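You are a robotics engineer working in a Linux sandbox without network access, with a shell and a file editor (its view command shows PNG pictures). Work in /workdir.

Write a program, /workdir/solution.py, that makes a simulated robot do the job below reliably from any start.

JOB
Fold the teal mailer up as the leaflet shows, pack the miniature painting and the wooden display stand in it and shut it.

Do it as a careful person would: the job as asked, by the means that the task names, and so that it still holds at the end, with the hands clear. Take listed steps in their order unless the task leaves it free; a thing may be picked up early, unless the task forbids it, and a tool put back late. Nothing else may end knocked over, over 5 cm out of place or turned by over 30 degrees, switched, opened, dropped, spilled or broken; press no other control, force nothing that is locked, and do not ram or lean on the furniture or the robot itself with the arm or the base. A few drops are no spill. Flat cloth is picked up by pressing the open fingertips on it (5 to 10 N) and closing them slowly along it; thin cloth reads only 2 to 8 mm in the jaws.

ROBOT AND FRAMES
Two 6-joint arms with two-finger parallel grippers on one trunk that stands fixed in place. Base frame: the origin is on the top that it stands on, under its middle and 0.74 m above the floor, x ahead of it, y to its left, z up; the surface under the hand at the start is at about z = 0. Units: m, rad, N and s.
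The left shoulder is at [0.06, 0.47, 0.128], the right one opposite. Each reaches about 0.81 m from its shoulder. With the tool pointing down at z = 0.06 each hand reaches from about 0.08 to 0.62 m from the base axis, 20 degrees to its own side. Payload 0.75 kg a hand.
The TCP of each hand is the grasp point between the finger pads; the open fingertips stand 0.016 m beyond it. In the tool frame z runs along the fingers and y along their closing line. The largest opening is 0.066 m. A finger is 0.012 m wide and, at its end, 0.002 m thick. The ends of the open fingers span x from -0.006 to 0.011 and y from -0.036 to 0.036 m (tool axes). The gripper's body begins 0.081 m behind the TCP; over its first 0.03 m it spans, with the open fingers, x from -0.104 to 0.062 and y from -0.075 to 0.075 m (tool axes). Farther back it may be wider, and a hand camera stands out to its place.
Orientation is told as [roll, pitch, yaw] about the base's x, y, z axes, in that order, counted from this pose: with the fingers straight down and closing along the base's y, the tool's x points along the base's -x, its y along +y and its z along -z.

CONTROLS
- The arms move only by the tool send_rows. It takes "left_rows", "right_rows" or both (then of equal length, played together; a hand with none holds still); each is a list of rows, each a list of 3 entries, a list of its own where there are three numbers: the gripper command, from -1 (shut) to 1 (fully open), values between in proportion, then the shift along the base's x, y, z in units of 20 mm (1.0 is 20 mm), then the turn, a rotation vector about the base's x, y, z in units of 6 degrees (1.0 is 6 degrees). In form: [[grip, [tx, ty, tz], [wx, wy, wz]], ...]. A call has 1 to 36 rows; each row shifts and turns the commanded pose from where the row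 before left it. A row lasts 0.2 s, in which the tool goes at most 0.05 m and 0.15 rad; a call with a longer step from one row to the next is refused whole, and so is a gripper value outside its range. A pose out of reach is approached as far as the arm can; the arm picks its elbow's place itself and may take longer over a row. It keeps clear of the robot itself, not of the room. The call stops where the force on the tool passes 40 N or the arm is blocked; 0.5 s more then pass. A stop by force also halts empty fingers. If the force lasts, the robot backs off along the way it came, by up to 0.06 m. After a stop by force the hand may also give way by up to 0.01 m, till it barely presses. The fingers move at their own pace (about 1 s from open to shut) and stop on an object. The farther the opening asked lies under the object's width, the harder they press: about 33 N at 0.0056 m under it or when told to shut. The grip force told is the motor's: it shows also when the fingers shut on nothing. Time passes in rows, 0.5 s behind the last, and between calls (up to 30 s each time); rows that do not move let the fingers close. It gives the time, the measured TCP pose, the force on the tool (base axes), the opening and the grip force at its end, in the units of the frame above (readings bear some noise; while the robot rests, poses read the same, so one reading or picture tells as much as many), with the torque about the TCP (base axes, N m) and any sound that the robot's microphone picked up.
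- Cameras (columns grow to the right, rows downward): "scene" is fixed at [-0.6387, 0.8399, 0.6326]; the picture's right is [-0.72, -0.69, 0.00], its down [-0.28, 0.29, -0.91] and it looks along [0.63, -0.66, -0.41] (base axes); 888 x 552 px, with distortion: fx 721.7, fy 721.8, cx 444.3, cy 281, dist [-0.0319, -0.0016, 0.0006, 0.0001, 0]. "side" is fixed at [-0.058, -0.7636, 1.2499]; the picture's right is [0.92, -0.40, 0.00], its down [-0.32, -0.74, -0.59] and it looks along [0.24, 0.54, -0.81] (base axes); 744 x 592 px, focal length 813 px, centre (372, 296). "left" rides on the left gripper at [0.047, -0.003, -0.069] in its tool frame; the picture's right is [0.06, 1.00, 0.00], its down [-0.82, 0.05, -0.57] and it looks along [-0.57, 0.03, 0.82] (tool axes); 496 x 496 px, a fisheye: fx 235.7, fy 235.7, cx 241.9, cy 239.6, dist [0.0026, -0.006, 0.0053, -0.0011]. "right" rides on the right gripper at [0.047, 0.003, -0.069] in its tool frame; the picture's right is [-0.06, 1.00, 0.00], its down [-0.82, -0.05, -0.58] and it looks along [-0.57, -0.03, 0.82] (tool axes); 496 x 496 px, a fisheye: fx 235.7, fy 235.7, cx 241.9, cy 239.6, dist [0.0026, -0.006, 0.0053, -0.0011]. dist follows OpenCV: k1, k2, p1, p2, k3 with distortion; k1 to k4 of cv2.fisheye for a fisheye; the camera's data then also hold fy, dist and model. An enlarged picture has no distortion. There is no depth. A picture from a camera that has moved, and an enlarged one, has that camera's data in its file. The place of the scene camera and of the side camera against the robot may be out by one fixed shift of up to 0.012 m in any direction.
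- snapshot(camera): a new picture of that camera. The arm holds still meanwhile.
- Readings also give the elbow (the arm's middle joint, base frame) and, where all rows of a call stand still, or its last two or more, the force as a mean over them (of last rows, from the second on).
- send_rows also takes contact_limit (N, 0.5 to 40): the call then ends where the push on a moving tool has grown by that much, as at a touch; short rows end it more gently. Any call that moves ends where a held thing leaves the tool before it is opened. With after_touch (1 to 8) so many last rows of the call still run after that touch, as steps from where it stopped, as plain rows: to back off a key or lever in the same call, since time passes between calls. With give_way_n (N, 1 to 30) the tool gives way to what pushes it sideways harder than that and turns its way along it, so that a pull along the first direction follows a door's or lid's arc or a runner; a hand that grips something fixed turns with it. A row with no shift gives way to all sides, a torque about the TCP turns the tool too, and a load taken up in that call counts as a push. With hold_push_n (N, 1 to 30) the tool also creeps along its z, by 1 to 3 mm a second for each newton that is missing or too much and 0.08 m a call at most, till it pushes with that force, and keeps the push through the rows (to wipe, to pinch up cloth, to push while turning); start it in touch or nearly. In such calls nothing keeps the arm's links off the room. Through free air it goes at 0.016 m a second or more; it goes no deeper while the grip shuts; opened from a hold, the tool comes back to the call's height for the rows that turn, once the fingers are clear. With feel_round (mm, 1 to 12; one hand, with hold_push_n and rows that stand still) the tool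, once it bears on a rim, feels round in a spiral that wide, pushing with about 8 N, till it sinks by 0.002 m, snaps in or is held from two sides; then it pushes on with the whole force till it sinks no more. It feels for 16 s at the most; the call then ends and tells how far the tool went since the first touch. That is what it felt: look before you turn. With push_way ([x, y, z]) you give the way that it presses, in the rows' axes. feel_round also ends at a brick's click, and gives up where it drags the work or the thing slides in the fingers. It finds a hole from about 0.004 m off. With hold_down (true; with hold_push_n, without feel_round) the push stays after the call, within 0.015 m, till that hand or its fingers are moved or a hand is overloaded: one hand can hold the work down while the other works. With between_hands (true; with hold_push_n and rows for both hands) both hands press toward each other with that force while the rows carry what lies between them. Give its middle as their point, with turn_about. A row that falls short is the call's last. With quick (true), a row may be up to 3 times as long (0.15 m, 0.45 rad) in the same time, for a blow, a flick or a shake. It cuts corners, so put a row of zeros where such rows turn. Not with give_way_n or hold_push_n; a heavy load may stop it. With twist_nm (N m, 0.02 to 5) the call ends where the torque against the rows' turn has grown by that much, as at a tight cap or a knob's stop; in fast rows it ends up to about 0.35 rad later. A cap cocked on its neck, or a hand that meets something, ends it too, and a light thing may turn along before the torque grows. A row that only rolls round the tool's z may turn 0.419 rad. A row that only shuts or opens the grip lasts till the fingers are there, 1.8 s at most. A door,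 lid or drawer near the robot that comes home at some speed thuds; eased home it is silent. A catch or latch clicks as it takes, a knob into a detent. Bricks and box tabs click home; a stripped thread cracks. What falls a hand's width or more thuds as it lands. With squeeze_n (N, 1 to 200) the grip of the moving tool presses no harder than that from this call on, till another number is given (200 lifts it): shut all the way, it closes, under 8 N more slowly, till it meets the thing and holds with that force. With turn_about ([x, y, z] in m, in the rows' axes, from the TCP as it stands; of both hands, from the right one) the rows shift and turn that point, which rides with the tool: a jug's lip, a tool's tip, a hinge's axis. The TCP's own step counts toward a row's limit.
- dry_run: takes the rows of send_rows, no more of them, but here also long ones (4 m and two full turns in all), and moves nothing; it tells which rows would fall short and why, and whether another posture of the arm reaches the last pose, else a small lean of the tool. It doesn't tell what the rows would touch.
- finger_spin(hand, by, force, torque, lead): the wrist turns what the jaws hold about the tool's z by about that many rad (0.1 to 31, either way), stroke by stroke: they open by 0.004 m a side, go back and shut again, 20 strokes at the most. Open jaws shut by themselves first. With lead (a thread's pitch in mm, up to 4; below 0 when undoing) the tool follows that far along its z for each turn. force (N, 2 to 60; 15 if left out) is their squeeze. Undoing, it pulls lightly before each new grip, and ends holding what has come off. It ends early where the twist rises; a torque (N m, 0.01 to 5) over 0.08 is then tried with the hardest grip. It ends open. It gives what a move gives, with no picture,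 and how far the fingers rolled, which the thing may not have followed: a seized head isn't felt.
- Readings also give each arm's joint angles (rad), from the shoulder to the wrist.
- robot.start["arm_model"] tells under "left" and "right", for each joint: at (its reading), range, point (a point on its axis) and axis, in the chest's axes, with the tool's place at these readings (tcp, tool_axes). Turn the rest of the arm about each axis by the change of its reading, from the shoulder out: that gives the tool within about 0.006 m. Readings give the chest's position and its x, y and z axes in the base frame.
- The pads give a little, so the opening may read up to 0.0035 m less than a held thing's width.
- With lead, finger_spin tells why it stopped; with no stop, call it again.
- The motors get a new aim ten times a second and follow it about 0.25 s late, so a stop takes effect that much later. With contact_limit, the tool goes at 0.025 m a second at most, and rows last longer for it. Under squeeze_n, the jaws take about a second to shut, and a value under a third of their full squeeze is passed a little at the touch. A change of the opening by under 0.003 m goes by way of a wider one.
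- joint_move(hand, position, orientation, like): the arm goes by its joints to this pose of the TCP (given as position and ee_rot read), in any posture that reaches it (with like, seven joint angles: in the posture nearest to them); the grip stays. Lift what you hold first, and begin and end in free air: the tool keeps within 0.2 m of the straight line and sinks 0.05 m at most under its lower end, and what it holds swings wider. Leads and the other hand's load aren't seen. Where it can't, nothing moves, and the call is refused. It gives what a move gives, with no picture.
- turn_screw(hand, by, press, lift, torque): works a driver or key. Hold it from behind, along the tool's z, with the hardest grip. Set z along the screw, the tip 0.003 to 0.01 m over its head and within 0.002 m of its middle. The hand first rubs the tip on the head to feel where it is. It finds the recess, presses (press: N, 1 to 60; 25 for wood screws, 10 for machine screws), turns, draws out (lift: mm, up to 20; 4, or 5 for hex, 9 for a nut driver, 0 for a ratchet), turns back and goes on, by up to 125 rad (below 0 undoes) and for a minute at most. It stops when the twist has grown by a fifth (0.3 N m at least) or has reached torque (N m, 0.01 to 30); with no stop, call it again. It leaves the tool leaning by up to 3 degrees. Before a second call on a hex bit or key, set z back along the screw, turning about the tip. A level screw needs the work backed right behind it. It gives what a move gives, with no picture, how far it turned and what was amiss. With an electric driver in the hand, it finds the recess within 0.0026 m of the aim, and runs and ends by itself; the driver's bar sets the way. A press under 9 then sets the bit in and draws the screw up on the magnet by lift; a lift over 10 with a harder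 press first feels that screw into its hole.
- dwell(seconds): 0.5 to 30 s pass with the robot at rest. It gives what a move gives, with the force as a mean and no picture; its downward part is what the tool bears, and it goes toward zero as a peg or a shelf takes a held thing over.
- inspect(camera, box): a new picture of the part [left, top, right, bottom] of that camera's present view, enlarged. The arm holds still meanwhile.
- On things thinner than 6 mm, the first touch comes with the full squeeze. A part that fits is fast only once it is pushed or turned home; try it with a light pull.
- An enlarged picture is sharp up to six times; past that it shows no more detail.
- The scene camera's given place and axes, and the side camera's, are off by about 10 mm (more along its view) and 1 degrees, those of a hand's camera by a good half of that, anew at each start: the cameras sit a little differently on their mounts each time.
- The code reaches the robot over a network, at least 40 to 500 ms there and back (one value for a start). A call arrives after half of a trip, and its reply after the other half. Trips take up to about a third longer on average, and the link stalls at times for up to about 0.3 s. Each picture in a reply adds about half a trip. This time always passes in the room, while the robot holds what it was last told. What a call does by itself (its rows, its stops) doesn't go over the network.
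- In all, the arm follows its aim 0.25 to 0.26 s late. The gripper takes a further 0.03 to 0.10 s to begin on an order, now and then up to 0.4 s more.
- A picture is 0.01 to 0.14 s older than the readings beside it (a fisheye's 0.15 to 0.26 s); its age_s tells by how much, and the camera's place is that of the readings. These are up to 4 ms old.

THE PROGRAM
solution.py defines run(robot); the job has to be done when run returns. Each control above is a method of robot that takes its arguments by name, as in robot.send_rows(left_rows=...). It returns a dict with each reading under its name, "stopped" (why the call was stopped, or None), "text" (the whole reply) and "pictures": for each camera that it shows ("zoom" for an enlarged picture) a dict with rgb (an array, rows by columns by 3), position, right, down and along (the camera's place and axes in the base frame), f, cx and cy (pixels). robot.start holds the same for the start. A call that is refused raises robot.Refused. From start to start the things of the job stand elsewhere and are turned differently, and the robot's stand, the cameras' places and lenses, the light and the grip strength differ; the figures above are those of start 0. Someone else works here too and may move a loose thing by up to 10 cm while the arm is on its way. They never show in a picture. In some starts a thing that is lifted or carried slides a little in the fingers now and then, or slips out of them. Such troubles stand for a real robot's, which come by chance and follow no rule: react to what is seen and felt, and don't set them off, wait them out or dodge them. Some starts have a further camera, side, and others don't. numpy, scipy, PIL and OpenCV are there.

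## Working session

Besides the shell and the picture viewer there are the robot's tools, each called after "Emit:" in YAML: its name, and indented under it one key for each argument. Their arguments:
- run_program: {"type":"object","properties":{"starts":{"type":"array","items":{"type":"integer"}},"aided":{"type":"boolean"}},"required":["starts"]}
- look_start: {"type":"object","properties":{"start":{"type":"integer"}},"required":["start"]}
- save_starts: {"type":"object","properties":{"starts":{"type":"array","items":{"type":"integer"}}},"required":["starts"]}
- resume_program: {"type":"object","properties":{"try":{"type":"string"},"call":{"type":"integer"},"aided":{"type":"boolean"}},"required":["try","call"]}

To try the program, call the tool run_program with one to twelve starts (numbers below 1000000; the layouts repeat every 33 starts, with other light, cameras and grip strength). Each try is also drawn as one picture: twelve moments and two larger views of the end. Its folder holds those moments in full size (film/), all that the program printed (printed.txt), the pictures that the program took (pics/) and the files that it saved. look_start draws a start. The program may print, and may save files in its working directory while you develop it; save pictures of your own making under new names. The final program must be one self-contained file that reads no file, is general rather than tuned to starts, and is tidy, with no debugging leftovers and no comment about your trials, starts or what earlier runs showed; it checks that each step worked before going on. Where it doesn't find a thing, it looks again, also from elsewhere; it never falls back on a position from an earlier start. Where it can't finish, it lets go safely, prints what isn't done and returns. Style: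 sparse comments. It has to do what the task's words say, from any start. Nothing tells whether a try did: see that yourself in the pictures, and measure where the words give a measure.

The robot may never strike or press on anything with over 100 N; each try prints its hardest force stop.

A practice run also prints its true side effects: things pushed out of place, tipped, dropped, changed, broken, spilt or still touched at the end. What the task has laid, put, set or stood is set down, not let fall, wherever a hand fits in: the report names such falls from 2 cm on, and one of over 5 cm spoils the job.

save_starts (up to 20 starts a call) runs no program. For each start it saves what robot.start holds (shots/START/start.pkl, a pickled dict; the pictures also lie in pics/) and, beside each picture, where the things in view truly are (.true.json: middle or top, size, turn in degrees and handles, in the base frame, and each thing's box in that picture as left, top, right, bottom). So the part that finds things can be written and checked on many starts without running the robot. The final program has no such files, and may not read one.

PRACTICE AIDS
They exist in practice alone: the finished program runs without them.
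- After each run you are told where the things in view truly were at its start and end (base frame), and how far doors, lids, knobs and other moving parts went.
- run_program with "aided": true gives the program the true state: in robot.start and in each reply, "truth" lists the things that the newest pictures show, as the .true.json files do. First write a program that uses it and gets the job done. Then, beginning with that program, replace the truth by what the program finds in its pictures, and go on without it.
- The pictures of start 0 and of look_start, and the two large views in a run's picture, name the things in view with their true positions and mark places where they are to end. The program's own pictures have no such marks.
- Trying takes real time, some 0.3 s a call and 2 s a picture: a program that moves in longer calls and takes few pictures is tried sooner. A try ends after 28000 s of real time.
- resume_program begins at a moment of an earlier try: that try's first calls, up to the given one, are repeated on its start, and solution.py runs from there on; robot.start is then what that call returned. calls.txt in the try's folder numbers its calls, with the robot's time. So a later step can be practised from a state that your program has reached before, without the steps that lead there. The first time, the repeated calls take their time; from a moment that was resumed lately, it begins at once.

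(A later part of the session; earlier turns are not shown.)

```bash
cd /workdir; cat dev.py; cat t30.py; cat mk.py; cat last.sh; cat vis.py; cat tips.py
```

```text
import sys, pickle
np.set_printoptions(precision=1, suppress=True, linewidth=200)
SH = {'front wall': 'front', 'back wall': 'back', 'lid': 'lid', 'tuck flap': 'tuck'}
for _s, _n in HANDS.items():
    for _a, _b in {'front ear': 'frontear', 'back ear': 'backear', 'outer wall': 'outer', 'wall top': 'top', 'inner wall': 'inner', 'lid wing': 'wing'}.items():
        SH[_n + ' ' + _a] = (_b, _s)
def short(k):
    return {'front': 'F', 'back': 'B', 'lid': 'Lid', 'tuck': 'T'}[k] if isinstance(k, str) else 'lr'[k[1] < 0] + {'frontear': 'fe', 'backear': 'be', 'outer': 'o', 'top': 't', 'inner': 'i', 'wing': 'w'}[k[0]]
class Spy:
    def __init__(s, robot):
        s.robot, s.start, s.Refused, s.T, s.last, s.b, s.quiet = robot, robot.start, robot.Refused, {}, {}, None, False
        s.note(robot.start); s.mom = 0
    def note(s, r):
        s.T.update({t['name']: t for t in r.get('truth', [])}); s.time = r.get('time')
    def angles(s):
        return {v: s.T['teal mailer ' + k]['now'] for k, v in SH.items() if 'teal mailer ' + k in s.T}
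    def state(s, full=False):
        m = s.T.get('teal mailer'); A = s.angles()
        now = {short(k): round(a) for k, a in A.items()}
        if m: now['M'] = f"{m['centre'][0]*1000:.0f},{m['centre'][1]*1000:.0f},{m['centre'][2]*1000:.0f},{(m['yaw']+270)%360-180:.0f},t{m['tilt']}"
        out = ' '.join(f'{k}={v}' for k, v in now.items() if v != (0 if full else s.last.get(k, 0))); s.last = now
        return out
    def __getattr__(s, name):
        def call(**k):
            r = getattr(s.robot, name)(**k); s.note(r)
            if name == 'send_rows' and (not s.quiet or r['stopped'] or max(np.linalg.norm(r[h + '_force']) for h in HANDS.values()) > 31 or 'out of reach' in r['text'] or 'heard' in r['text']):
                b = s.b; out = ''
                for side, h in HANDS.items():
                    if h + '_rows' in k:
                        a = b.arms[side]; a.read(r); M = rz(b.yaw)
                        out += f" {h[0].upper()}{b.local(*a.pose)[0].round().astype(int)} e{((a.pose[0]-a.goal[0])@M).round().astype(int)} F{(a.force@M).round().astype(int)} w{a.width:.1f}{(a.moment@M*100).round().astype(int) if getattr(s, 'mom', 0) else ''}".replace('  ', ' ').replace('[ ', '[').replace('  ', ' ')
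                snd = [l for l in r['text'].split('\n') if 'heard' in l.lower() or 'short' in l.lower()]
                print(f"{s.robot._n - 1}{out} {s.state()}", (r['stopped'] or '')[:75], *[l[:150] for l in snd])
            elif not s.quiet:
                st = s.state()
                if st: print(s.robot._n - 1, name, st)
            return r
        return call
def sync(b, pose=True):
    m = b.robot.T['teal mailer']; b.angles = b.robot.angles()
    if pose: b.centre = np.array([*m['centre'][:2], 0]) * 1000 + getattr(b, 'dc', 0); b.yaw = (m['yaw'] + 270) % 360 - 180 + getattr(b, 'dy', 0)
def save(b, name):
    d = {k: v for k, v in b.__dict__.items() if k not in ('robot', 'arms', 'places')}; d['n0'] = getattr(b, 'n0', 0) + b.robot.robot._n - 1
    pickle.dump((d, {s: a.__dict__ for s, a in b.arms.items()}, b.robot.T), open(name + '.pkl', 'wb')); print('SAVED', name, 'call', d['n0'], b.robot.state(True))
def load(cls, robot, blob):
    import base64
    d, arms, T = pickle.loads(base64.b64decode(blob)); b = cls.__new__(cls); b.__dict__.update(d); b.robot = robot; b.arms = {}; robot.b = b
    robot.T = {**T, **robot.T}; b.n0 = N0; b.carrying = False
    for s, a in arms.items():
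        b.arms[s] = Arm.__new__(Arm); b.arms[s].push = np.zeros(3); b.arms[s].extra = np.zeros(3); b.arms[s].__dict__.update(a)
    return b
TN = {'painting': 'miniature painting', 'display stand': 'wooden display stand'}
REC = []
def record(b, kind, sides, **k):
    for i, s in enumerate(sides):
        v = b.snap(HANDS[s], i == 0); k[s] = (cv2.imencode('.png', v.pic['rgb'])[1], {a: c for a, c in v.pic.items() if a != 'rgb'}, b.arms[s].camera())
    if kind == 'look': b.robot.snapshot(camera='scene')
    REC.append(dict(k, kind=kind, centre=b.centre.copy(), yaw=b.yaw, angles=dict(b.angles), T={n: {a: t.get(a) for a in ('centre', 'yaw', 'now', 'size', 'tilt')} for n, t in b.robot.T.items()}, dc=b.dc, dy=b.dy))
    pickle.dump(REC, open('rec.pkl', 'wb'))
class Aided(Job):
    def true(b, item):
        t = b.robot.T[TN[item.name]]; return np.array([1000 * t['centre'][0], 1000 * t['centre'][1], t['yaw']])
    def look(b, name=''): record(b, 'look', HANDS, name=name); sync(b)
    def survey(b):
        b.go({s: b.survey_pose(s) for s in HANDS}, swing=True, free=True); record(b, 'survey', HANDS)
        b.places = {i: b.true(i) for i in (PAINTING, STAND)}
        b.others = [outline(Item('', 74, 52, 0), np.array([1000 * t['centre'][0], 1000 * t['centre'][1], t['yaw']])) for n, t in b.robot.T.items() if 'block' in n]
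    def spot(b, item, s, place):
        record(b, 'spot', [s], item=item.name); return b.true(item)
def begin(robot, cls=Aided):
    if BLOB: return load(cls, robot, BLOB)
    b = robot.b = cls(robot); sync(b); c, y = b.centre.copy(), b.yaw
    robot.quiet = True; n = b.calibrate(); robot.quiet = False; b.dc, b.dy = b.centre - c, b.yaw - y
    print('cal', n, b.dc, round(b.dy, 2), 'rms', b.cal[27:].std().round(2), *[np.r_[np.degrees(a.offset), a.mount[0] - a.given_mount[0]] for a in b.arms.values()])
    save(b, 'cal')
    return b
def run(robot):
    so = sys.stdout; sys.stdout = open('log.txt', 'w')
    try: main(Spy(robot))
    except Exception:
        import traceback; print(*traceback.format_exc().split('\n')[-8:], sep='\n')
    finally: sys.stdout.close(); sys.stdout = so
def say(b):
    x = [l for l in b.said.split('\n') if not re.match(r'(left|right|chest|time)', l)]
    if x: print('  SAID', x)
def main(robot):
    b = begin(robot); robot.quiet = True
    def look(n): b.look(n); save(b, n)
    def step(name, act, done, loud=False):
        if FROM and FROM[0] != name: return
        if FROM: FROM.clear(); look('resumed')
        for k in range(TRIES):
            robot.quiet = not (name in LOUD or k == 1)
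            try: act()
            except Stuck as e:
                print('STUCK', name, e); b.carrying = False
                for a in b.arms.values(): a.halt()
                b.go({s: [Goal(*a.goal, min(1, a.grip + 0.6))] * 3 + [back_off(Goal(*a.goal), 60)] for s, a in b.arms.items() if a.pose[0][2] < 150 or abs(a.pose[0][1]) < 250}); b.park(1, -1)
            robot.quiet = True; look(name)
            if done(b.angles): return
        raise Stuck(name)
    def inbox(i): return np.abs((b.true(i)[:2] - b.centre[:2]) @ rz(b.yaw)[:2, :2] / [60, 95]).max() < 1
    def side(i): return 1 if b.true(i)[1] > 0 else -1
    def aside(i):
        b.survey()
        if b.in_the_way(i, b.places[i]) or not b.choose_grasp(side(i), b.places[i]): print('ASIDE', i.name, b.true(i)); b.set_aside(i, side(i)); print(b.true(i))
        b.park(1, -1)
    def pack(i):
        b.survey(); b.park(-side(i)); b.pack(i, side(i)); print(i.name, (b.true(i)[:2] - b.centre[:2]) @ rz(b.yaw)[:2, :2], b.true(i)[2] - b.yaw)
    step('park', lambda: b.park(1, -1), lambda A: True)
    for i in (PAINTING, STAND): step('aside', lambda: aside(i), lambda A: not b.in_the_way(i, b.true(i)))
    step('pry', lambda: (b.pry_wing(), b.park(1, -1)), lambda A: A['wing', 1] > 14)
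    step('lid', b.lift_lid, lambda A: A['back'] > 18)
    step('drag', lambda: b.drag(WORKPLACE, WORK_YAW), lambda A: True)
    step('rfront', b.raise_front_wall, lambda A: A['front'] > 15)
    step('back', b.fold_back_wall, lambda A: A['back'] > 60)
    step('front', lambda: b.fold_front_wall(), lambda A: A['front'] > 78)
    for s in (1, -1): step('ears%d' % s, lambda: b.fold_ears(s), lambda A: min(A['frontear', s], A['backear', s]) > 73)
    for s in (1, -1):
        step('raised%d' % s, lambda: b.raise_side(s), lambda A: A['outer', s] > 30)
        step('locked%d' % s, lambda: b.roll_side(s), lambda A: A['top', s] > 70 and A['top', s] + A['inner', s] > 174)
    for i in (PAINTING, STAND): step('pack' + i.name[0], lambda: pack(i), lambda A: inbox(i))
    step('wings', b.bend_wings, lambda A: min(A['wing', s] for s in HANDS) > 40)
    step('tuck', b.bend_tuck, lambda A: A['tuck'] > 40)
    for s in (-1, 1): step('pinch%d' % s, lambda: b.pinch_wing(s), lambda A: A['wing', s] > 85)
    step('shut', b.shut_lid, lambda A: A['lid'] > 68)
    step('press', b.press_lid, lambda A: A['lid'] > 87); b.wait(20); look('end')
import sys,re,base64,os
# mk.py script.py [blob.pkl callno] [from=step] [loud=a,b] [tries=n]
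opt=dict(a.split('=') for a in sys.argv if '=' in a); args=[a for a in sys.argv if '=' not in a]
parts=[f for f in ('vis.py','tips.py','core.py','job.py') if os.path.exists(f)]+['dev.py',args[1]]
src=''.join(re.sub(r'(?m)^from (vis|tips|core|job) import \*\n','',open(f).read())+'\n' for f in parts)
blob=base64.b64encode(open(args[2],'rb').read()).decode() if len(args)>2 else ''
open('solution.py','w').write(src+f'BLOB={blob!r}\nN0={args[3] if blob else 0}\nFROM={[opt["from"]] if "from" in opt else []}\nLOUD={opt.get("loud","").split(",")}\nTRIES={opt.get("tries",2)}\n')
compile(src,'s','exec')
D=$(ls -d runs/* | tail -1); cut -c1-${1:-150} $D/log.txt
import cv2
import numpy as np
from scipy.ndimage import map_coordinates
from scipy.spatial.transform import Rotation

UP = np.array([0., 0, 1])


def rv(v):
    return Rotation.from_rotvec(v).as_matrix()


def lg(R):
    return Rotation.from_matrix(R).as_rotvec()


def unit(v):
    v = np.asarray(v, float)
    return v / np.linalg.norm(v)


def sn(d):
    return np.sin(np.radians(d))


def cs(d):
    return np.cos(np.radians(d))


def rz(d):
    return rv(UP * np.radians(d))


def die_line():
    """name: (parent, hinge point, way away from the hinge, outline) in mm; u runs to the lid, v to the left."""
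    def both(half):
        return half + [(u, -v) for u, v in half[::-1]]

    def ends(half):
        return half + [(-u, v) for u, v in half[::-1]]
    notch = [(-130 + 10 * sn(a), 10 * cs(a)) for a in (0, 25, 50, 75)]
    corner = [(293.5 + 22 * sn(a), 70.5 + 22 * cs(a)) for a in (0, 22.5, 45, 67.5, 90)]
    slots = [(66.5, 108.3), (-66.5, 108.3)]
    P = {'base': (None, (0, 0), (1, 0), both(slots)),
         'front': ('base', (-66.5, 0), (-1, 0), both([(-66.5, 105), (-130, 105)] + notch)),
         'back': ('base', (66.5, 0), (1, 0), both([(66.5, 105), (129.5, 105)])),
         'lid': ('back', (129.5, 0), (1, 0), both([(129.5, 97), (259.1, 97)])),
         'tuck': ('lid', (259.1, 0), (1, 0), both([(259.1, 92.5)] + corner))}
    ear = [(69, 105), (69, 163), (72.6, 168), (111, 168), (124.2, 143.5), (126.5, 105)]
    wing = [(131.7, 97), (133, 105), (137, 114), (145.2, 124), (158, 133.9), (171, 141.8), (187, 151),
            (233.3, 151), (252, 97)]
    for s in (1, -1):
        side = {'frontear': ('front', 105, [(-u, v) for u, v in ear]), 'backear': ('back', 105, ear),
                'wing': ('lid', 97, wing), 'outer': ('base', 108.3, ends([(67.5, 108.3), (67.5, 171.3)])),
                'top': (('outer', s), 171.3, ends([(63.5, 171.3), (63.5, 178)])),
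                'inner': (('top', s), 178, ends([(63.5, 178), (60.5, 240)]))}
        for name, (parent, v0, outline) in side.items():
            P[name, s] = (parent, (0, s * v0), (0, s), [(u, s * v) for u, v in outline])
    return P


PANELS = die_line()
SLOTS = [[(a * 21, b * 100), (a * 48.5, b * 100), (a * 48.5, b * 104.5), (a * 21, b * 104.5)]
         for a in (1, -1) for b in (1, -1)]
HALF = 1.5


def inside(poly, pts):
    a = np.asarray(poly, float)
    b = np.roll(a, -1, 0)
    x, y = pts[:, :1], pts[:, 1:2]
    cross = (a[:, 1] > y) != (b[:, 1] > y)
    at = a[:, 0] + (y - a[:, 1]) * (b[:, 0] - a[:, 0]) / (b[:, 1] - a[:, 1] + 1e-12)
    return (cross & (x < at)).sum(1) % 2 == 1


def cut_edges():
    """Points on each panel's cut edges, with the direction that leads off the panel."""
    out = {}
    for name, (parent, _, _, outline) in PANELS.items():
        joined = [P[3] for n, P in PANELS.items() if n == parent or P[0] == name]
        pts, off = [], []
        for loop in [outline] + (SLOTS if name == 'base' else []):
            for a, b in zip(np.array(loop, float), np.roll(loop, -1, 0)):
                L = np.linalg.norm(b - a)
                if L < 3.9:
                    continue
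                n = max(1, int(L / 4))
                p = a + (b - a) * ((np.arange(n) + 0.5) / n)[:, None]
                d = np.array([b[1] - a[1], a[0] - b[0]]) / L
                if inside(loop, p[:1] + 0.2 * d)[0] == (loop is outline):
                    d = -d
                free = ~np.any([inside(j, p + 0.3 * d) for j in joined], 0)
                pts += list(p[free])
                off += [d] * free.sum()
        out[name] = (np.c_[pts, np.full(len(pts), HALF)], np.c_[off, np.zeros(len(off))])
    return out


EDGES = cut_edges()


def fold(angles):
    """Each panel's placement (R, t) and its hinge (point, axis) in the mailer's frame."""
    out = {}
    for name, (parent, at, way, _) in PANELS.items():
        R, t = out[parent][:2] if parent else (np.eye(3), np.zeros(3))
        at, axis = np.array([*at, HALF]), np.cross([*way, 0], UP)
        Q = R @ rv(axis * np.radians(angles.get(name, 0)))
        out[name] = (Q, R @ at + t - Q @ at, R @ at + t, R @ axis)
    return out


def chain(name):
    return [name] + chain(PANELS[name][0]) if name else []


class View:
    def __init__(self, pic):
        self.pic = pic
        self.R = Rotation.from_matrix(np.array([pic['right'], pic['down'], pic['along']]).T).as_matrix()
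        self.p = 1000 * np.array(pic['position'], float)
        self.f = np.array([pic['f'], pic.get('fy', pic['f'])])
        self.c = np.array([pic['cx'], pic['cy']])
        self.k = np.zeros(5) if pic.get('dist') is None else np.array(pic['dist'], float)
        self.fisheye = pic.get('model') == 'fisheye'
        self.rgb = cv2.GaussianBlur(pic['rgb'].astype(np.float32), (0, 0), 0.6)
        r, g, b = np.moveaxis(self.rgb, 2, 0)
        self.light = self.rgb.max(2)
        pale = (self.rgb.min(2) > 0.62 * self.light) & (self.light > 90) & (g < 1.25 * r)
        self.white = np.median(self.rgb[pale] / g[pale, None], 0) if pale.sum() > 500 else np.ones(3)
        self.teal = g - r / self.white[0]
        self.card = (self.teal > 0.25 * self.light + 3) & (b < 1.7 * g * self.white[2])
        dark = ((self.light < 75) & ~self.card).astype(np.uint8)
        self.robot = cv2.dilate(cv2.morphologyEx(dark, cv2.MORPH_OPEN, np.ones((9, 9))), np.ones((7, 7))) > 0

    def project(self, X):
        k = self.k
        if self.fisheye:
            r = np.hypot(X[:, 0], X[:, 1]) + 1e-9
            th = np.arctan2(r, X[:, 2])
            xy = X[:, :2] * (th * np.polyval([*k[3::-1], 1], th ** 2) / r)[:, None]
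        else:
            xy = X[:, :2] / np.maximum(X[:, 2:], 1)
            xy = xy * np.polyval([k[1], k[0], 1], np.minimum((xy ** 2).sum(1), 2))[:, None]
        return xy * self.f + self.c

    def rays(self, px):
        xy = (np.asarray(px, float) - self.c) / self.f
        d = np.linalg.norm(xy, axis=1) + 1e-9
        r = d.copy()
        for _ in range(6):
            r = d / np.polyval([*self.k[(3 if self.fisheye else 1)::-1], 1], r ** 2)
        th = r if self.fisheye else np.arctan(r)
        return np.c_[xy * (np.sin(th) / d)[:, None], np.cos(th)]

    def sample(self, image, px):
        return map_coordinates(image, [px[..., 1], px[..., 0]], order=1, mode='constant', output=np.float32)


def hits(placed, eye, X):
    """For the sight lines from the eye through X: where (as a share of the way) each meets each panel."""
    out = np.full((len(placed), len(X)), np.inf)
    for i, (name, (R, t, _, _)) in enumerate(placed.items()):
        e, x = (eye - t) @ R, (X - t) @ R
        s = (HALF + HALF * np.sign(e[2] - HALF) - e[2]) / (x[:, 2] - e[2] + 1e-9)
        hit = (s > 0) & inside(PANELS[name][3], (e + (x - e) * s[:, None])[:, :2])
        out[i, hit] = s[hit]
    return out


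def visible_edges(view, R, p, placed):
    """The cut edges that the camera (R, p in the mailer's frame) should see as the end of a teal face."""
    flat, X, off, owner, faces = [], [], [], [], []
    for i, (name, (Q, t, _, _)) in enumerate(placed.items()):
        pts, d = EDGES[name]
        e = (p - t) @ Q
        q = pts + UP * HALF * np.sign(e[2] - HALF)
        sight = (e - q) / np.linalg.norm(e - q, axis=1)[:, None]
        keep = np.abs(sight[:, 2]) > 0.15
        flat += [q[keep]]
        X += [q[keep] @ Q.T + t]
        off += [d[keep] @ Q.T]
        faces += [(sight * d).sum(1)[keep]]
        owner += [i] * keep.sum()
    flat, X, off, faces, owner = *map(np.concatenate, (flat, X, off, faces)), np.array(owner)
    dist = np.linalg.norm(X - p, axis=1)
    inner, outer = hits(placed, p, X - 2 * off), hits(placed, p, X + 3 * off)
    inner[owner, np.arange(len(X))] = outer[owner, np.arange(len(X))] = np.inf
    keep = (np.minimum(inner.min(0), outer.min(0)) > 1 - 1 / dist) & (((X - p) @ R)[:, 2] > 0.3 * dist)
    keep &= np.isinf(outer.min(0)) | (faces * 3 * view.f[0] / dist > 1.2)
    along = np.cross(np.array([Q[:, 2] for Q, *_ in placed.values()])[owner], off)
    return flat[keep], owner[keep], off[keep], along[keep]


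def find_edges(view, px, normal, reach):
    """Along each normal: how far off the teal face ends, and whether such an end was found."""
    s = np.arange(-reach - 3, reach + 3.1, 0.5)
    at = px[:, None] + normal[:, None] * s[:, None]
    teal, light = view.sample(view.teal, at), view.sample(view.light, at)
    drop = teal[:, :-4] - teal[:, 4:]
    face = np.roll(teal > 0.25 * light + 3, 1, 1)[:, :-4]
    good = face & (drop > 0.2 * teal[:, :-4] + 2)
    good &= view.sample(view.robot, at)[:, 2:-2] == 0
    good[:, 1:-1] &= (drop[:, 1:-1] >= drop[:, :-2]) & (drop[:, 1:-1] >= drop[:, 2:])
    good[:, [0, -1]] = False
    s = s[2:-2]
    j = np.clip(np.where(good, np.minimum(drop, 25) / (1 + (2 * s / reach) ** 2), 0).argmax(1), 1, len(s) - 2)
    i = np.arange(len(px))
    a, b, c = drop[i, j - 1], drop[i, j], drop[i, j + 1]
    return s[j] + 0.25 * np.clip((a - c) / np.minimum(a - 2 * b + c, -1e-6), -1, 1), good[i, j]


def fit(view, R, p, angles, spread, shift=6., turn=3., reaches=(24, 16, 10, 6, 4, 3), dbg=None):
    """Fits the camera's pose in the mailer's frame and the hinges named in spread to one picture."""
    names, free = list(PANELS), list(spread)
    moves = np.array([[h in chain(n) for h in free] for n in names], float).reshape(len(names), -1)
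    prior = np.diag(1 / np.r_[[shift] * 3, [np.radians(turn)] * 3, np.radians(list(spread.values()))] ** 2)
    x, angles = np.zeros(6 + len(free)), dict(angles)

    def edge_points():
        return np.einsum('nij,nj->ni', np.array([P[0] for P in placed.values()])[owner], flat) + \
            np.array([P[1] for P in placed.values()])[owner]
    placed = fold(angles)
    for reach in reaches:
        flat, owner, off, along = visible_edges(view, R, p, placed)
        X = edge_points()
        px = view.project((X - p) @ R)
        tangent = view.project((X + along - p) @ R) - px
        normal = tangent[:, ::-1] * [1, -1] / (np.linalg.norm(tangent, axis=1)[:, None] + 1e-9)
        normal *= np.sign(((view.project((X + off - p) @ R) - px) * normal).sum(1))[:, None]
        shown = (view.sample(view.robot, px) == 0) & (view.sample(view.light, px) > 0)
        d, found = find_edges(view, px, normal, reach)
        target, found = (px * normal).sum(1) + d, found & shown
        for _ in range(4):
            X = edge_points()
            C = (X - p) @ R
            now = view.project(C)
            miss = target - (now * normal).sum(1)
            G = np.stack([((view.project(C + 0.1 * e) - now) * normal).sum(1) / 0.1 for e in np.eye(3)], 1) @ R.T
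            J = np.c_[-G, np.cross(G, X - p), moves[owner] * np.array(
                [(np.cross(placed[h][3], X - placed[h][2]) * G).sum(1) for h in free]).reshape(len(free), len(X)).T]
            scale = max(0.6, reach / 5)
            w = found / (1 + (miss / scale) ** 2) / (2.5 * scale) ** 2
            H = J.T @ (J * w[:, None]) + prior
            step = np.linalg.solve(H, J.T @ (w * miss) - prior @ x)
            x += step
            R, p = rv(step[3:6]) @ R, p + step[:3]
            for h, a in zip(free, step[6:]):
                angles[h] = angles.get(h, 0) + np.degrees(a)
            placed = fold(angles)
    match = found & (np.abs(miss) < 1.2)
    if dbg is not None:
        dbg.update(px=now, match=match, shown=shown, found=found, miss=miss, flat=flat, owner=owner, normal=normal, G=G, off=off)
    cov = np.linalg.inv(H)
    return dict(R=R, p=p, angles=angles, matched=match.sum(), shown=shown.sum(), cov=cov,
                sigma=dict(zip(free, np.degrees(np.sqrt(np.diag(cov)[6:])))))
from vis import *
def tip_corners(views):
    """The two corners of each open fingertip in a hand camera's pictures: left pair, then right pair."""
    light = np.percentile([v.light for v in views], 80, axis=0).astype(np.float32)
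    x0, y0 = (views[0].c - [200, 130]).astype(int)
    fine = cv2.resize(light[y0:y0 + 220, x0:x0 + 400], None, fx=4, fy=4, interpolation=cv2.INTER_CUBIC)
    level = (np.percentile(fine, 15) + cv2.dilate(fine, np.ones((25, 25)))) / 2
    dark = cv2.morphologyEx((fine < np.minimum(level, 100)).astype(np.uint8), cv2.MORPH_OPEN, np.ones((5, 5)))
    out = []
    for side, half in ((1, dark[:, :800]), (-1, dark[:, :799:-1])):
        loops = cv2.findContours(np.ascontiguousarray(half), cv2.RETR_EXTERNAL, cv2.CHAIN_APPROX_NONE)[0]
        c = max(loops, key=cv2.contourArea)[:, 0].astype(float)
        c = np.roll(c, -np.argmax(c @ [0.8, -1]), 0)
        dist = np.linalg.norm(c - c[0], axis=1) / 4
        lines = []
        for way, near, far in ((1, 4, 22), (-1, 4, 14), (-1, 28, 46)):
            d = dist[::way]
            q = c[::way][np.argmax(d > near):np.argmax(d > far)]
            n = np.linalg.svd(q - q.mean(0), full_matrices=False)[2][1]
            lines.append([*n, -n @ q.mean(0)])
        for a, b in zip(lines, lines[1:]):
            x, y, w = np.cross(a, b)
            out.append([x0 - 0.375 + (x / w if side > 0 else 1599 - x / w) / 4, y0 - 0.375 + y / w / 4])
    return np.array(out)
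```

```bash
cd /workdir; for s in 4 19 20; do echo "=== $s"; cut -c1-200 runs/076_start$s/log.txt | head -70; done
```

```text
=== 4
cal 10 [4.9 1.  0. ] -0.28 rms 0.54 [  0.9  -0.    0.1  -1.6  -2.1   0.9 -11.4  -0.8  11.6] [-0.3 -0.1  0.2  0.3 -1.1 -1.2  2.1  8.   5.7]
SAVED cal call 21 M=150,-6,2,14,t0
SAVED park call 26 M=150,-6,2,14,t0
SAVED aside call 36 M=150,-6,2,14,t0
ASIDE display stand [ 212. -468.  -96.]
STUCK aside there is no free place for the display stand
    ~~~~^^^^^^^^^^^^^^^^^^^^^^^^^^^^^^^^^^^^^^^^^^^^^^^^^^^^^^^^^^^^^^^^^^^^^^^^^^^^^^^^^^^^^^^^^^^^^^^^^^^^^^^^^^^^^^^^^^^^^^^^^^^^^^^^^^^^^^^^^^^^^^^^^^^^^^^^^^^^
  File "solution.py", line 584, in go
    if not self.move(ways, **how):
           ~~~~~~~~~^^^^^^^^^^^^^
  File "solution.py", line 468, in move
    n = max(map(len, plans.values()))
ValueError: max() iterable argument is empty

=== 19
cal 10 [ 7.  -1.3  0. ] -0.41 rms 0.74 [ 0.5  0.   0.2 -0.2 -3.1  2.1 -3.7  1.6  5.5] [-0.   0.3  0.1 -2.3 -0.6  3.6 -0.4  1.2  0.4]
SAVED cal call 20 M=140,33,2,7,t0
SAVED park call 25 M=140,33,2,7,t0
SAVED aside call 35 M=140,33,2,7,t0
SAVED aside call 45 M=140,33,2,7,t0
50 L[205 127 3] e[0 7 0] F[-7 9 31] w59.1  
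51 L[205 127 2] e[0 7 0] F[-8 10 31] w59.1  
52 L[205 127 2] e[0 7 0] F[-6 10 30] w59.0  
53 L[205 127 2] e[0 7 0] F[-7 11 28] w59.1  
55 L[205 124 2] e[0 4 0] F[-6 10 30] w54.3  
SAVED pry call 64 lw=22 M=141,29,2,6,t0
SAVED lid call 80 B=32 lw=29 M=141,26,2,5,t0
SAVED drag call 97 B=35 lw=28 M=219,22,2,-1,t0
SAVED rfront call 113 B=27 lw=28 ro=1 rw=1 M=220,23,2,-1,t0
114 R[107 -58 91] e[-1 -1 -3] F[-3 -4 0] w0.1  
115 R[107 -47 36] e[0 -1 3] F[0 0 2] w0.1  
116 R[112 -43 8] e[0 2 4] F[-4 -5 9] w0.1 Lid=22 ro=2 rw=12 M=224,27,26,-1,t21 
117 L[-129 101 99] e[0 1 1] F[0 -1 0] w65.6 Lid=23 M=225,27,27,-1,t22 
118 L[-85 68 74] e[2 2 0] F[1 3 0] w65.6  
119 L[-86 64 73] e[1 -2 -2] F[-1 2 1] w2.2 F=4 B=29 M=226,27,29,-1,t24 
120 R[111 -55 71] e[-2 2 -2] F[0 1 -2] w0.1 B=38 Lid=13 ro=1 rw=3 
121 L[-91 62 35] e[-2 -4 3] F[-1 -1 4] w2.6 F=45 B=32 Lid=9 rw=1 M=219,25,5,-2,t3 
122 dwell F=46 M=219,26,5,-2,t3
123 L[-95 64 27] e[0 -2 0] F[1 2 2] w42.1 F=22 B=31 ro=0 M=223,27,2,-2,t0 
124 L[-125 91 54] e[-1 -3 0] F[-1 -3 -3] w42.1  
125 L[-67 231 289] e[1 -1 -1] F[0 -1 -3] w66.0 R[-56 -280 289] e[-1 -1 -1] F[0 1 2] w66.1  
SAVED rfront call 129 F=22 B=31 Lid=9 lw=28 rw=1 M=223,27,2,-2,t0
SAVED back call 146 F=22 B=68 Lid=10 lw=28 rw=1 M=223,27,2,-2,t0
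SAVED front call 162 F=94 B=68 Lid=10 lfe=-39 lw=28 rfe=-39 rw=1 M=223,26,2,-2,t0
178 L[-25 104 26] e[-1 29 -8] F[2 -4 -2] w0.0 F=100 B=63 lfe=8 lbe=77 lt=1 li=1 ro=1 M=252,17,2,-14,t0 stopped in row 19 (left hand): the force on the tool passed its limit at 43
STUCK ears1 a hand was stopped on its way
SAVED ears1 call 184 F=94 B=63 Lid=10 lfe=4 lbe=77 lt=1 li=1 lw=28 rfe=-39 rw=1 M=259,15,2,-16,t0
185 R[-7 -32 70] e[-2 -3 -1] F[-1 -5 0] w0.1  
186 R[-5 -12 12] e[0 1 1] F[0 -5 1] w0.1  
187 R[-5 -10 4] e[0 0 0] F[0 -5 15] w0.1 M=259,16,2,-16,t0 
188 R[-5 -9 4] e[0 1 0] F[0 -2 24] w0.1  
189 L[43 194 95] e[0 4 0] F[-4 0 1] w0.1  
190 L[43 131 52] e[0 -3 -2] F[-3 1 1] w0.1  
191 L[49 72 52] e[1 -2 1] F[-3 2 2] w0.1 B=62 lbe=136 
192 L[49 72 52] e[2 -2 1] F[0 1 1] w0.1  
193 L[48 72 50] e[0 -1 -1] F[2 -1 1] w0.1  
194 L[48 73 50] e[0 0 -1] F[2 -1 0] w0.1 lbe=135 
195 dwell lbe=134
196 L[48 134 52] e[2 -1 1] F[-5 0 0] w0.1 B=60 lbe=79 
197 L[49 197 101] e[1 -2 2] F[0 0 -3] w0.1  
198 L[-76 201 94] e[0 -1 3] F[4 0 0] w0.1  
199 L[-78 157 35] e[-1 1 -3] F[1 0 2] w0.1  
200 L[-11 112 27] e[12 37 -7] F[1 1 0] w0.1 F=105 Lid=9 lfe=23 lo=-5 lt=3 ro=1 M=282,0,4,-29,t1 stopped in row 20 (left hand): the force on the tool passed its limit at 40
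STUCK ears1 a hand was stopped on its way
201 L[-2 149 81] e[4 0 7] F[1 0 -2] w19.9 R[19 -25 73] e[0 7 9] F[0 5 -2] w20.2 F=94 B=61 lfe=4 lo=0 lt=1 ro=0 M=287,-11,2,-34,t0 
202 L[-164 199 297] e[1 -3 7] F[1 -1 1] w66.0 R[-22 -280 299] e[-1 6 9] F[1 1 2] w65.7  
SAVED ears1 call 206 F=94 B=61 Lid=9 lfe=4 lbe=79 lt=1 li=1 lw=28 rfe=-39 rw=1 M=287,-11,2,-34,t0
         ~~~~^^^^^^^^^^^^
  File "solution.py", line 1166, in main
    for s in (1, -1): step('ears%d' % s, lambda: b.fold_ears(s), lambda A: min(A['frontear', s], A['backear', s]) > 73)
                      ~~~~^^^^^^^^^^^^^^^^^^^^^^^^^^^^^^^^^^^^^^^^^^^^^^^^^^^^^^^^^^^^^^^^^^^^^^^^^^^^^^^^^^^^^^^^^^^^^
  File "solution.py", line 1149, in step
    raise Stuck(name)
<run_path>.Stuck: ears1

=== 20
cal 10 [-2.1 -1.5  0. ] 0.74 rms 0.57 [-1.4 -0.6  0.3  3.7  1.1 -1.3  2.7  1.   2.9] [ 0.8 -0.1  0.4 -2.  -0.7  0.9  1.2 -0.9  4.3]
SAVED cal call 21 M=170,-38,2,16,t0
SAVED park call 26 M=170,-38,2,16,t0
ASIDE painting [236. 222. -22.]
[343. 312.   0.]
SAVED aside call 55 M=170,-38,2,16,t0
SAVED aside call 65 M=170,-38,2,16,t0
SAVED pry call 84 lw=22 M=171,-43,2,15,t0
SAVED lid call 100 B=37 Lid=1 lw=29 M=172,-44,2,14,t0
SAVED drag call 117 B=33 Lid=1 lw=28 M=227,7,2,4,t0
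SAVED rfront call 133 F=21 B=31 lfe=-1 lw=28 M=232,7,2,4,t0
SAVED back call 150 F=21 B=70 Lid=1 lfe=-1 lw=27 M=232,8,2,4,t0
SAVED front call 169 F=91 B=70 Lid=1 lfe=-34 lw=27 rfe=-34 M=232,7,2,4,t0
SAVED ears1 call 197 F=82 B=65 Lid=1 lfe=77 lbe=80 lt=1 lw=27 rfe=-34 M=233,7,2,4,t0
SAVED ears-1 call 225 F=82 B=62 Lid=1 lfe=77 lbe=80 lt=1 lw=27 rfe=78 rbe=78 M=233,8,2,4,t0
SAVED raised1 call 240 F=88 B=62 Lid=1 lfe=85 lbe=80 lo=45 lt=1 li=1 lw=27 rfe=78 rbe=78 M=232,7,2,4,t0
259 L[1 103 15] e[1 -2 2] F[1 0 18] w8.9 F=87 B=89 Lid=6 lfe=90 lbe=90 lo=90 lt=81 li=100 lw=22 M=233,4,2,4,t0  heard: click, click
SAVED locked1 call 267 F=87 B=89 Lid=2 lfe=90 lbe=90 lo=90 lt=82 li=98 lw=22 rfe=78 rbe=78 rw=2 M=197,5,2,-13,t0
SAVED raised-1 call 282 F=87 B=86 Lid=1 lfe=90 lbe=90 lo=90 lt=82 li=98 lw=22 rfe=84 rbe=83 ro=45 rt=1 ri=1 rw=1 M=196,5,2,-13,t0
299 R[ 0 -105 16] e[0 0 3] F[1 3 18] w8.9 rfe=90 rbe=90 ro=90 rt=80 ri=100  heard: click, click
SAVED locked-1 call 307 F=87 B=86 Lid=1 lfe=90 lbe=90 lo=90 lt=82 li=98 lw=23 rfe=90 rbe=90 ro=90 rt=81 ri=98 rw=1 M=195,6,2,-13,t0
painting [ 5.7 35.6] 180.26492942974346
SAVED packp call 336 F=87 B=86 Lid=1 lfe=90 lbe=90 lo=90 lt=82 li=98 lw=23 rfe=90 rbe=90 ro=90 rt=81 ri=98 rw=1 M=195,3,2,-13,t0
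display stand [  3.6 -30.4] 180.26492942974346
SAVED packd call 365 F=87 B=86 lfe=90 lbe=90 lo=90 lt=82 li=98 lw=23 rfe=90 rbe=90 ro=90 rt=81 ri=98 rw=1 M=196,6,2,-13,t0
SAVED wings call 378 F=87 B=86 lfe=90 lbe=90 lo=90 lt=82 li=98 lw=53 rfe=90 rbe=90 ro=90 rt=81 ri=98 rw=52 M=195,8,2,-13,t0
SAVED tuck call 396 F=87 B=86 Lid=1 T=56 lfe=90 lbe=90 lo=90 lt=82 li=97 lw=53 rfe=90 rbe=90 ro=90 rt=81 ri=98 rw=52 M=195,10,2,-14,t0
SAVED pinch-1 call 412 F=87 B=86 Lid=-1 T=56 lfe=90 lbe=90 lo=90 lt=84 li=96 lw=53 rfe=90 rbe=90 ro=90 rt=81 ri=98 rw=89 M=195,12,2,-13,t0
SAVED pinch1 call 428 F=87 B=86 T=56 lfe=90 lbe=90 lo=90 lt=84 li=96 lw=88 rfe=90 rbe=90 ro=90 rt=84 ri=95 rw=89 M=196,9,2,-13,t0
435 R[-18 12 112] e[8 2 2] F[-1 1 2] w53.5 B=91 Lid=49 T=118 li=95 M=197,9,2,-13,t0 stopped in row 10 (right hand): the held thing left the tool; the commanded
439 R[-31 14 91] e[10 4 18] F[0 -2 2] w51.0 Lid=71 T=102 lw=89 M=200,10,2,-13,t0 stopped in row 2 (right hand): the held thing left the tool; the commanded 
SAVED shut call 446 F=87 B=91 Lid=38 T=69 lfe=90 lbe=90 lo=90 lt=84 li=95 lw=88 rfe=90 rbe=90 ro=90 rt=84 ri=95 rw=89 M=197,7,2,-13,t0
447 L[121 103 64] e[-2 4 -3] F[-5 2 0] w0.0  
448 L[75 55 43] e[-2 -3 1] F[5 -3 -4] w0.0  
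449 R[68 -11 250] e[1 0 -1] F[-2 -5 -3] w54.1  
450 R[50 9 210] e[-2 -1 1] F[-1 0 3] w54.1  
451 R[34 10 183] e[1 0 -5] F[1 6 2] w55.2  
452 R[18 10 148] e[10 0 -5] F[2 6 1] w53.6 Lid=42 
453 R[-13 12 109] e[13 2 -1] F[1 0 3] w52.5 Lid=73 lw=89 
454 R[-20 12 93] e[13 2 2] F[1 -2 4] w52.4 Lid=83 T=59 
455 R[-19 13 89] e[15 3 8] F[0 -4 13] w55.8 Lid=86 T=41 M=197,9,2,-13,t0 
456 R[-22 13 84] e[15 3 7] F[-1 4 4] w48.9 T=39 M=195,10,2,-12,t0 
457 R[-30 14 79] e[11 4 6] F[1 3 4] w48.8 T=42 M=185,10,2,-15,t0 
458 R[-49 -18 139] e[1 4 -1] F[1 1 -2] w65.7 F=88 Lid=58 T=54 lw=88 M=154,2,2,-10,t0 
459 L[121 104 73] e[2 -1 2] F[-6 1 1] w0.0  
460 L[-80 235 292] e[2 -2 2] F[1 0 2] w65.8 R[25 -259 288] e[-1 2 -2] F[0 1 2] w65.9  
SAVED shut call 464 F=88 B=91 Lid=58 T=54 lfe=90 lbe=90 lo=90 lt=84 li=95 lw=88 rfe=90 rbe=90 ro=90 rt=84 ri=95 rw=89 M=154,2,2,-10,t0
         ~~~~^^^^^^^^^^^^
  File "solution.py", line 1174, in main
    step('shut', b.shut_lid, lambda A: A['lid'] > 68)
    ~~~~^^^^^^^^^^^^^^^^^^^^^^^^^^^^^^^^^^^^^^^^^^^^^
  File "solution.py", line 1149, in step
    raise Stuck(name)
<run_path>.Stuck: shut
```

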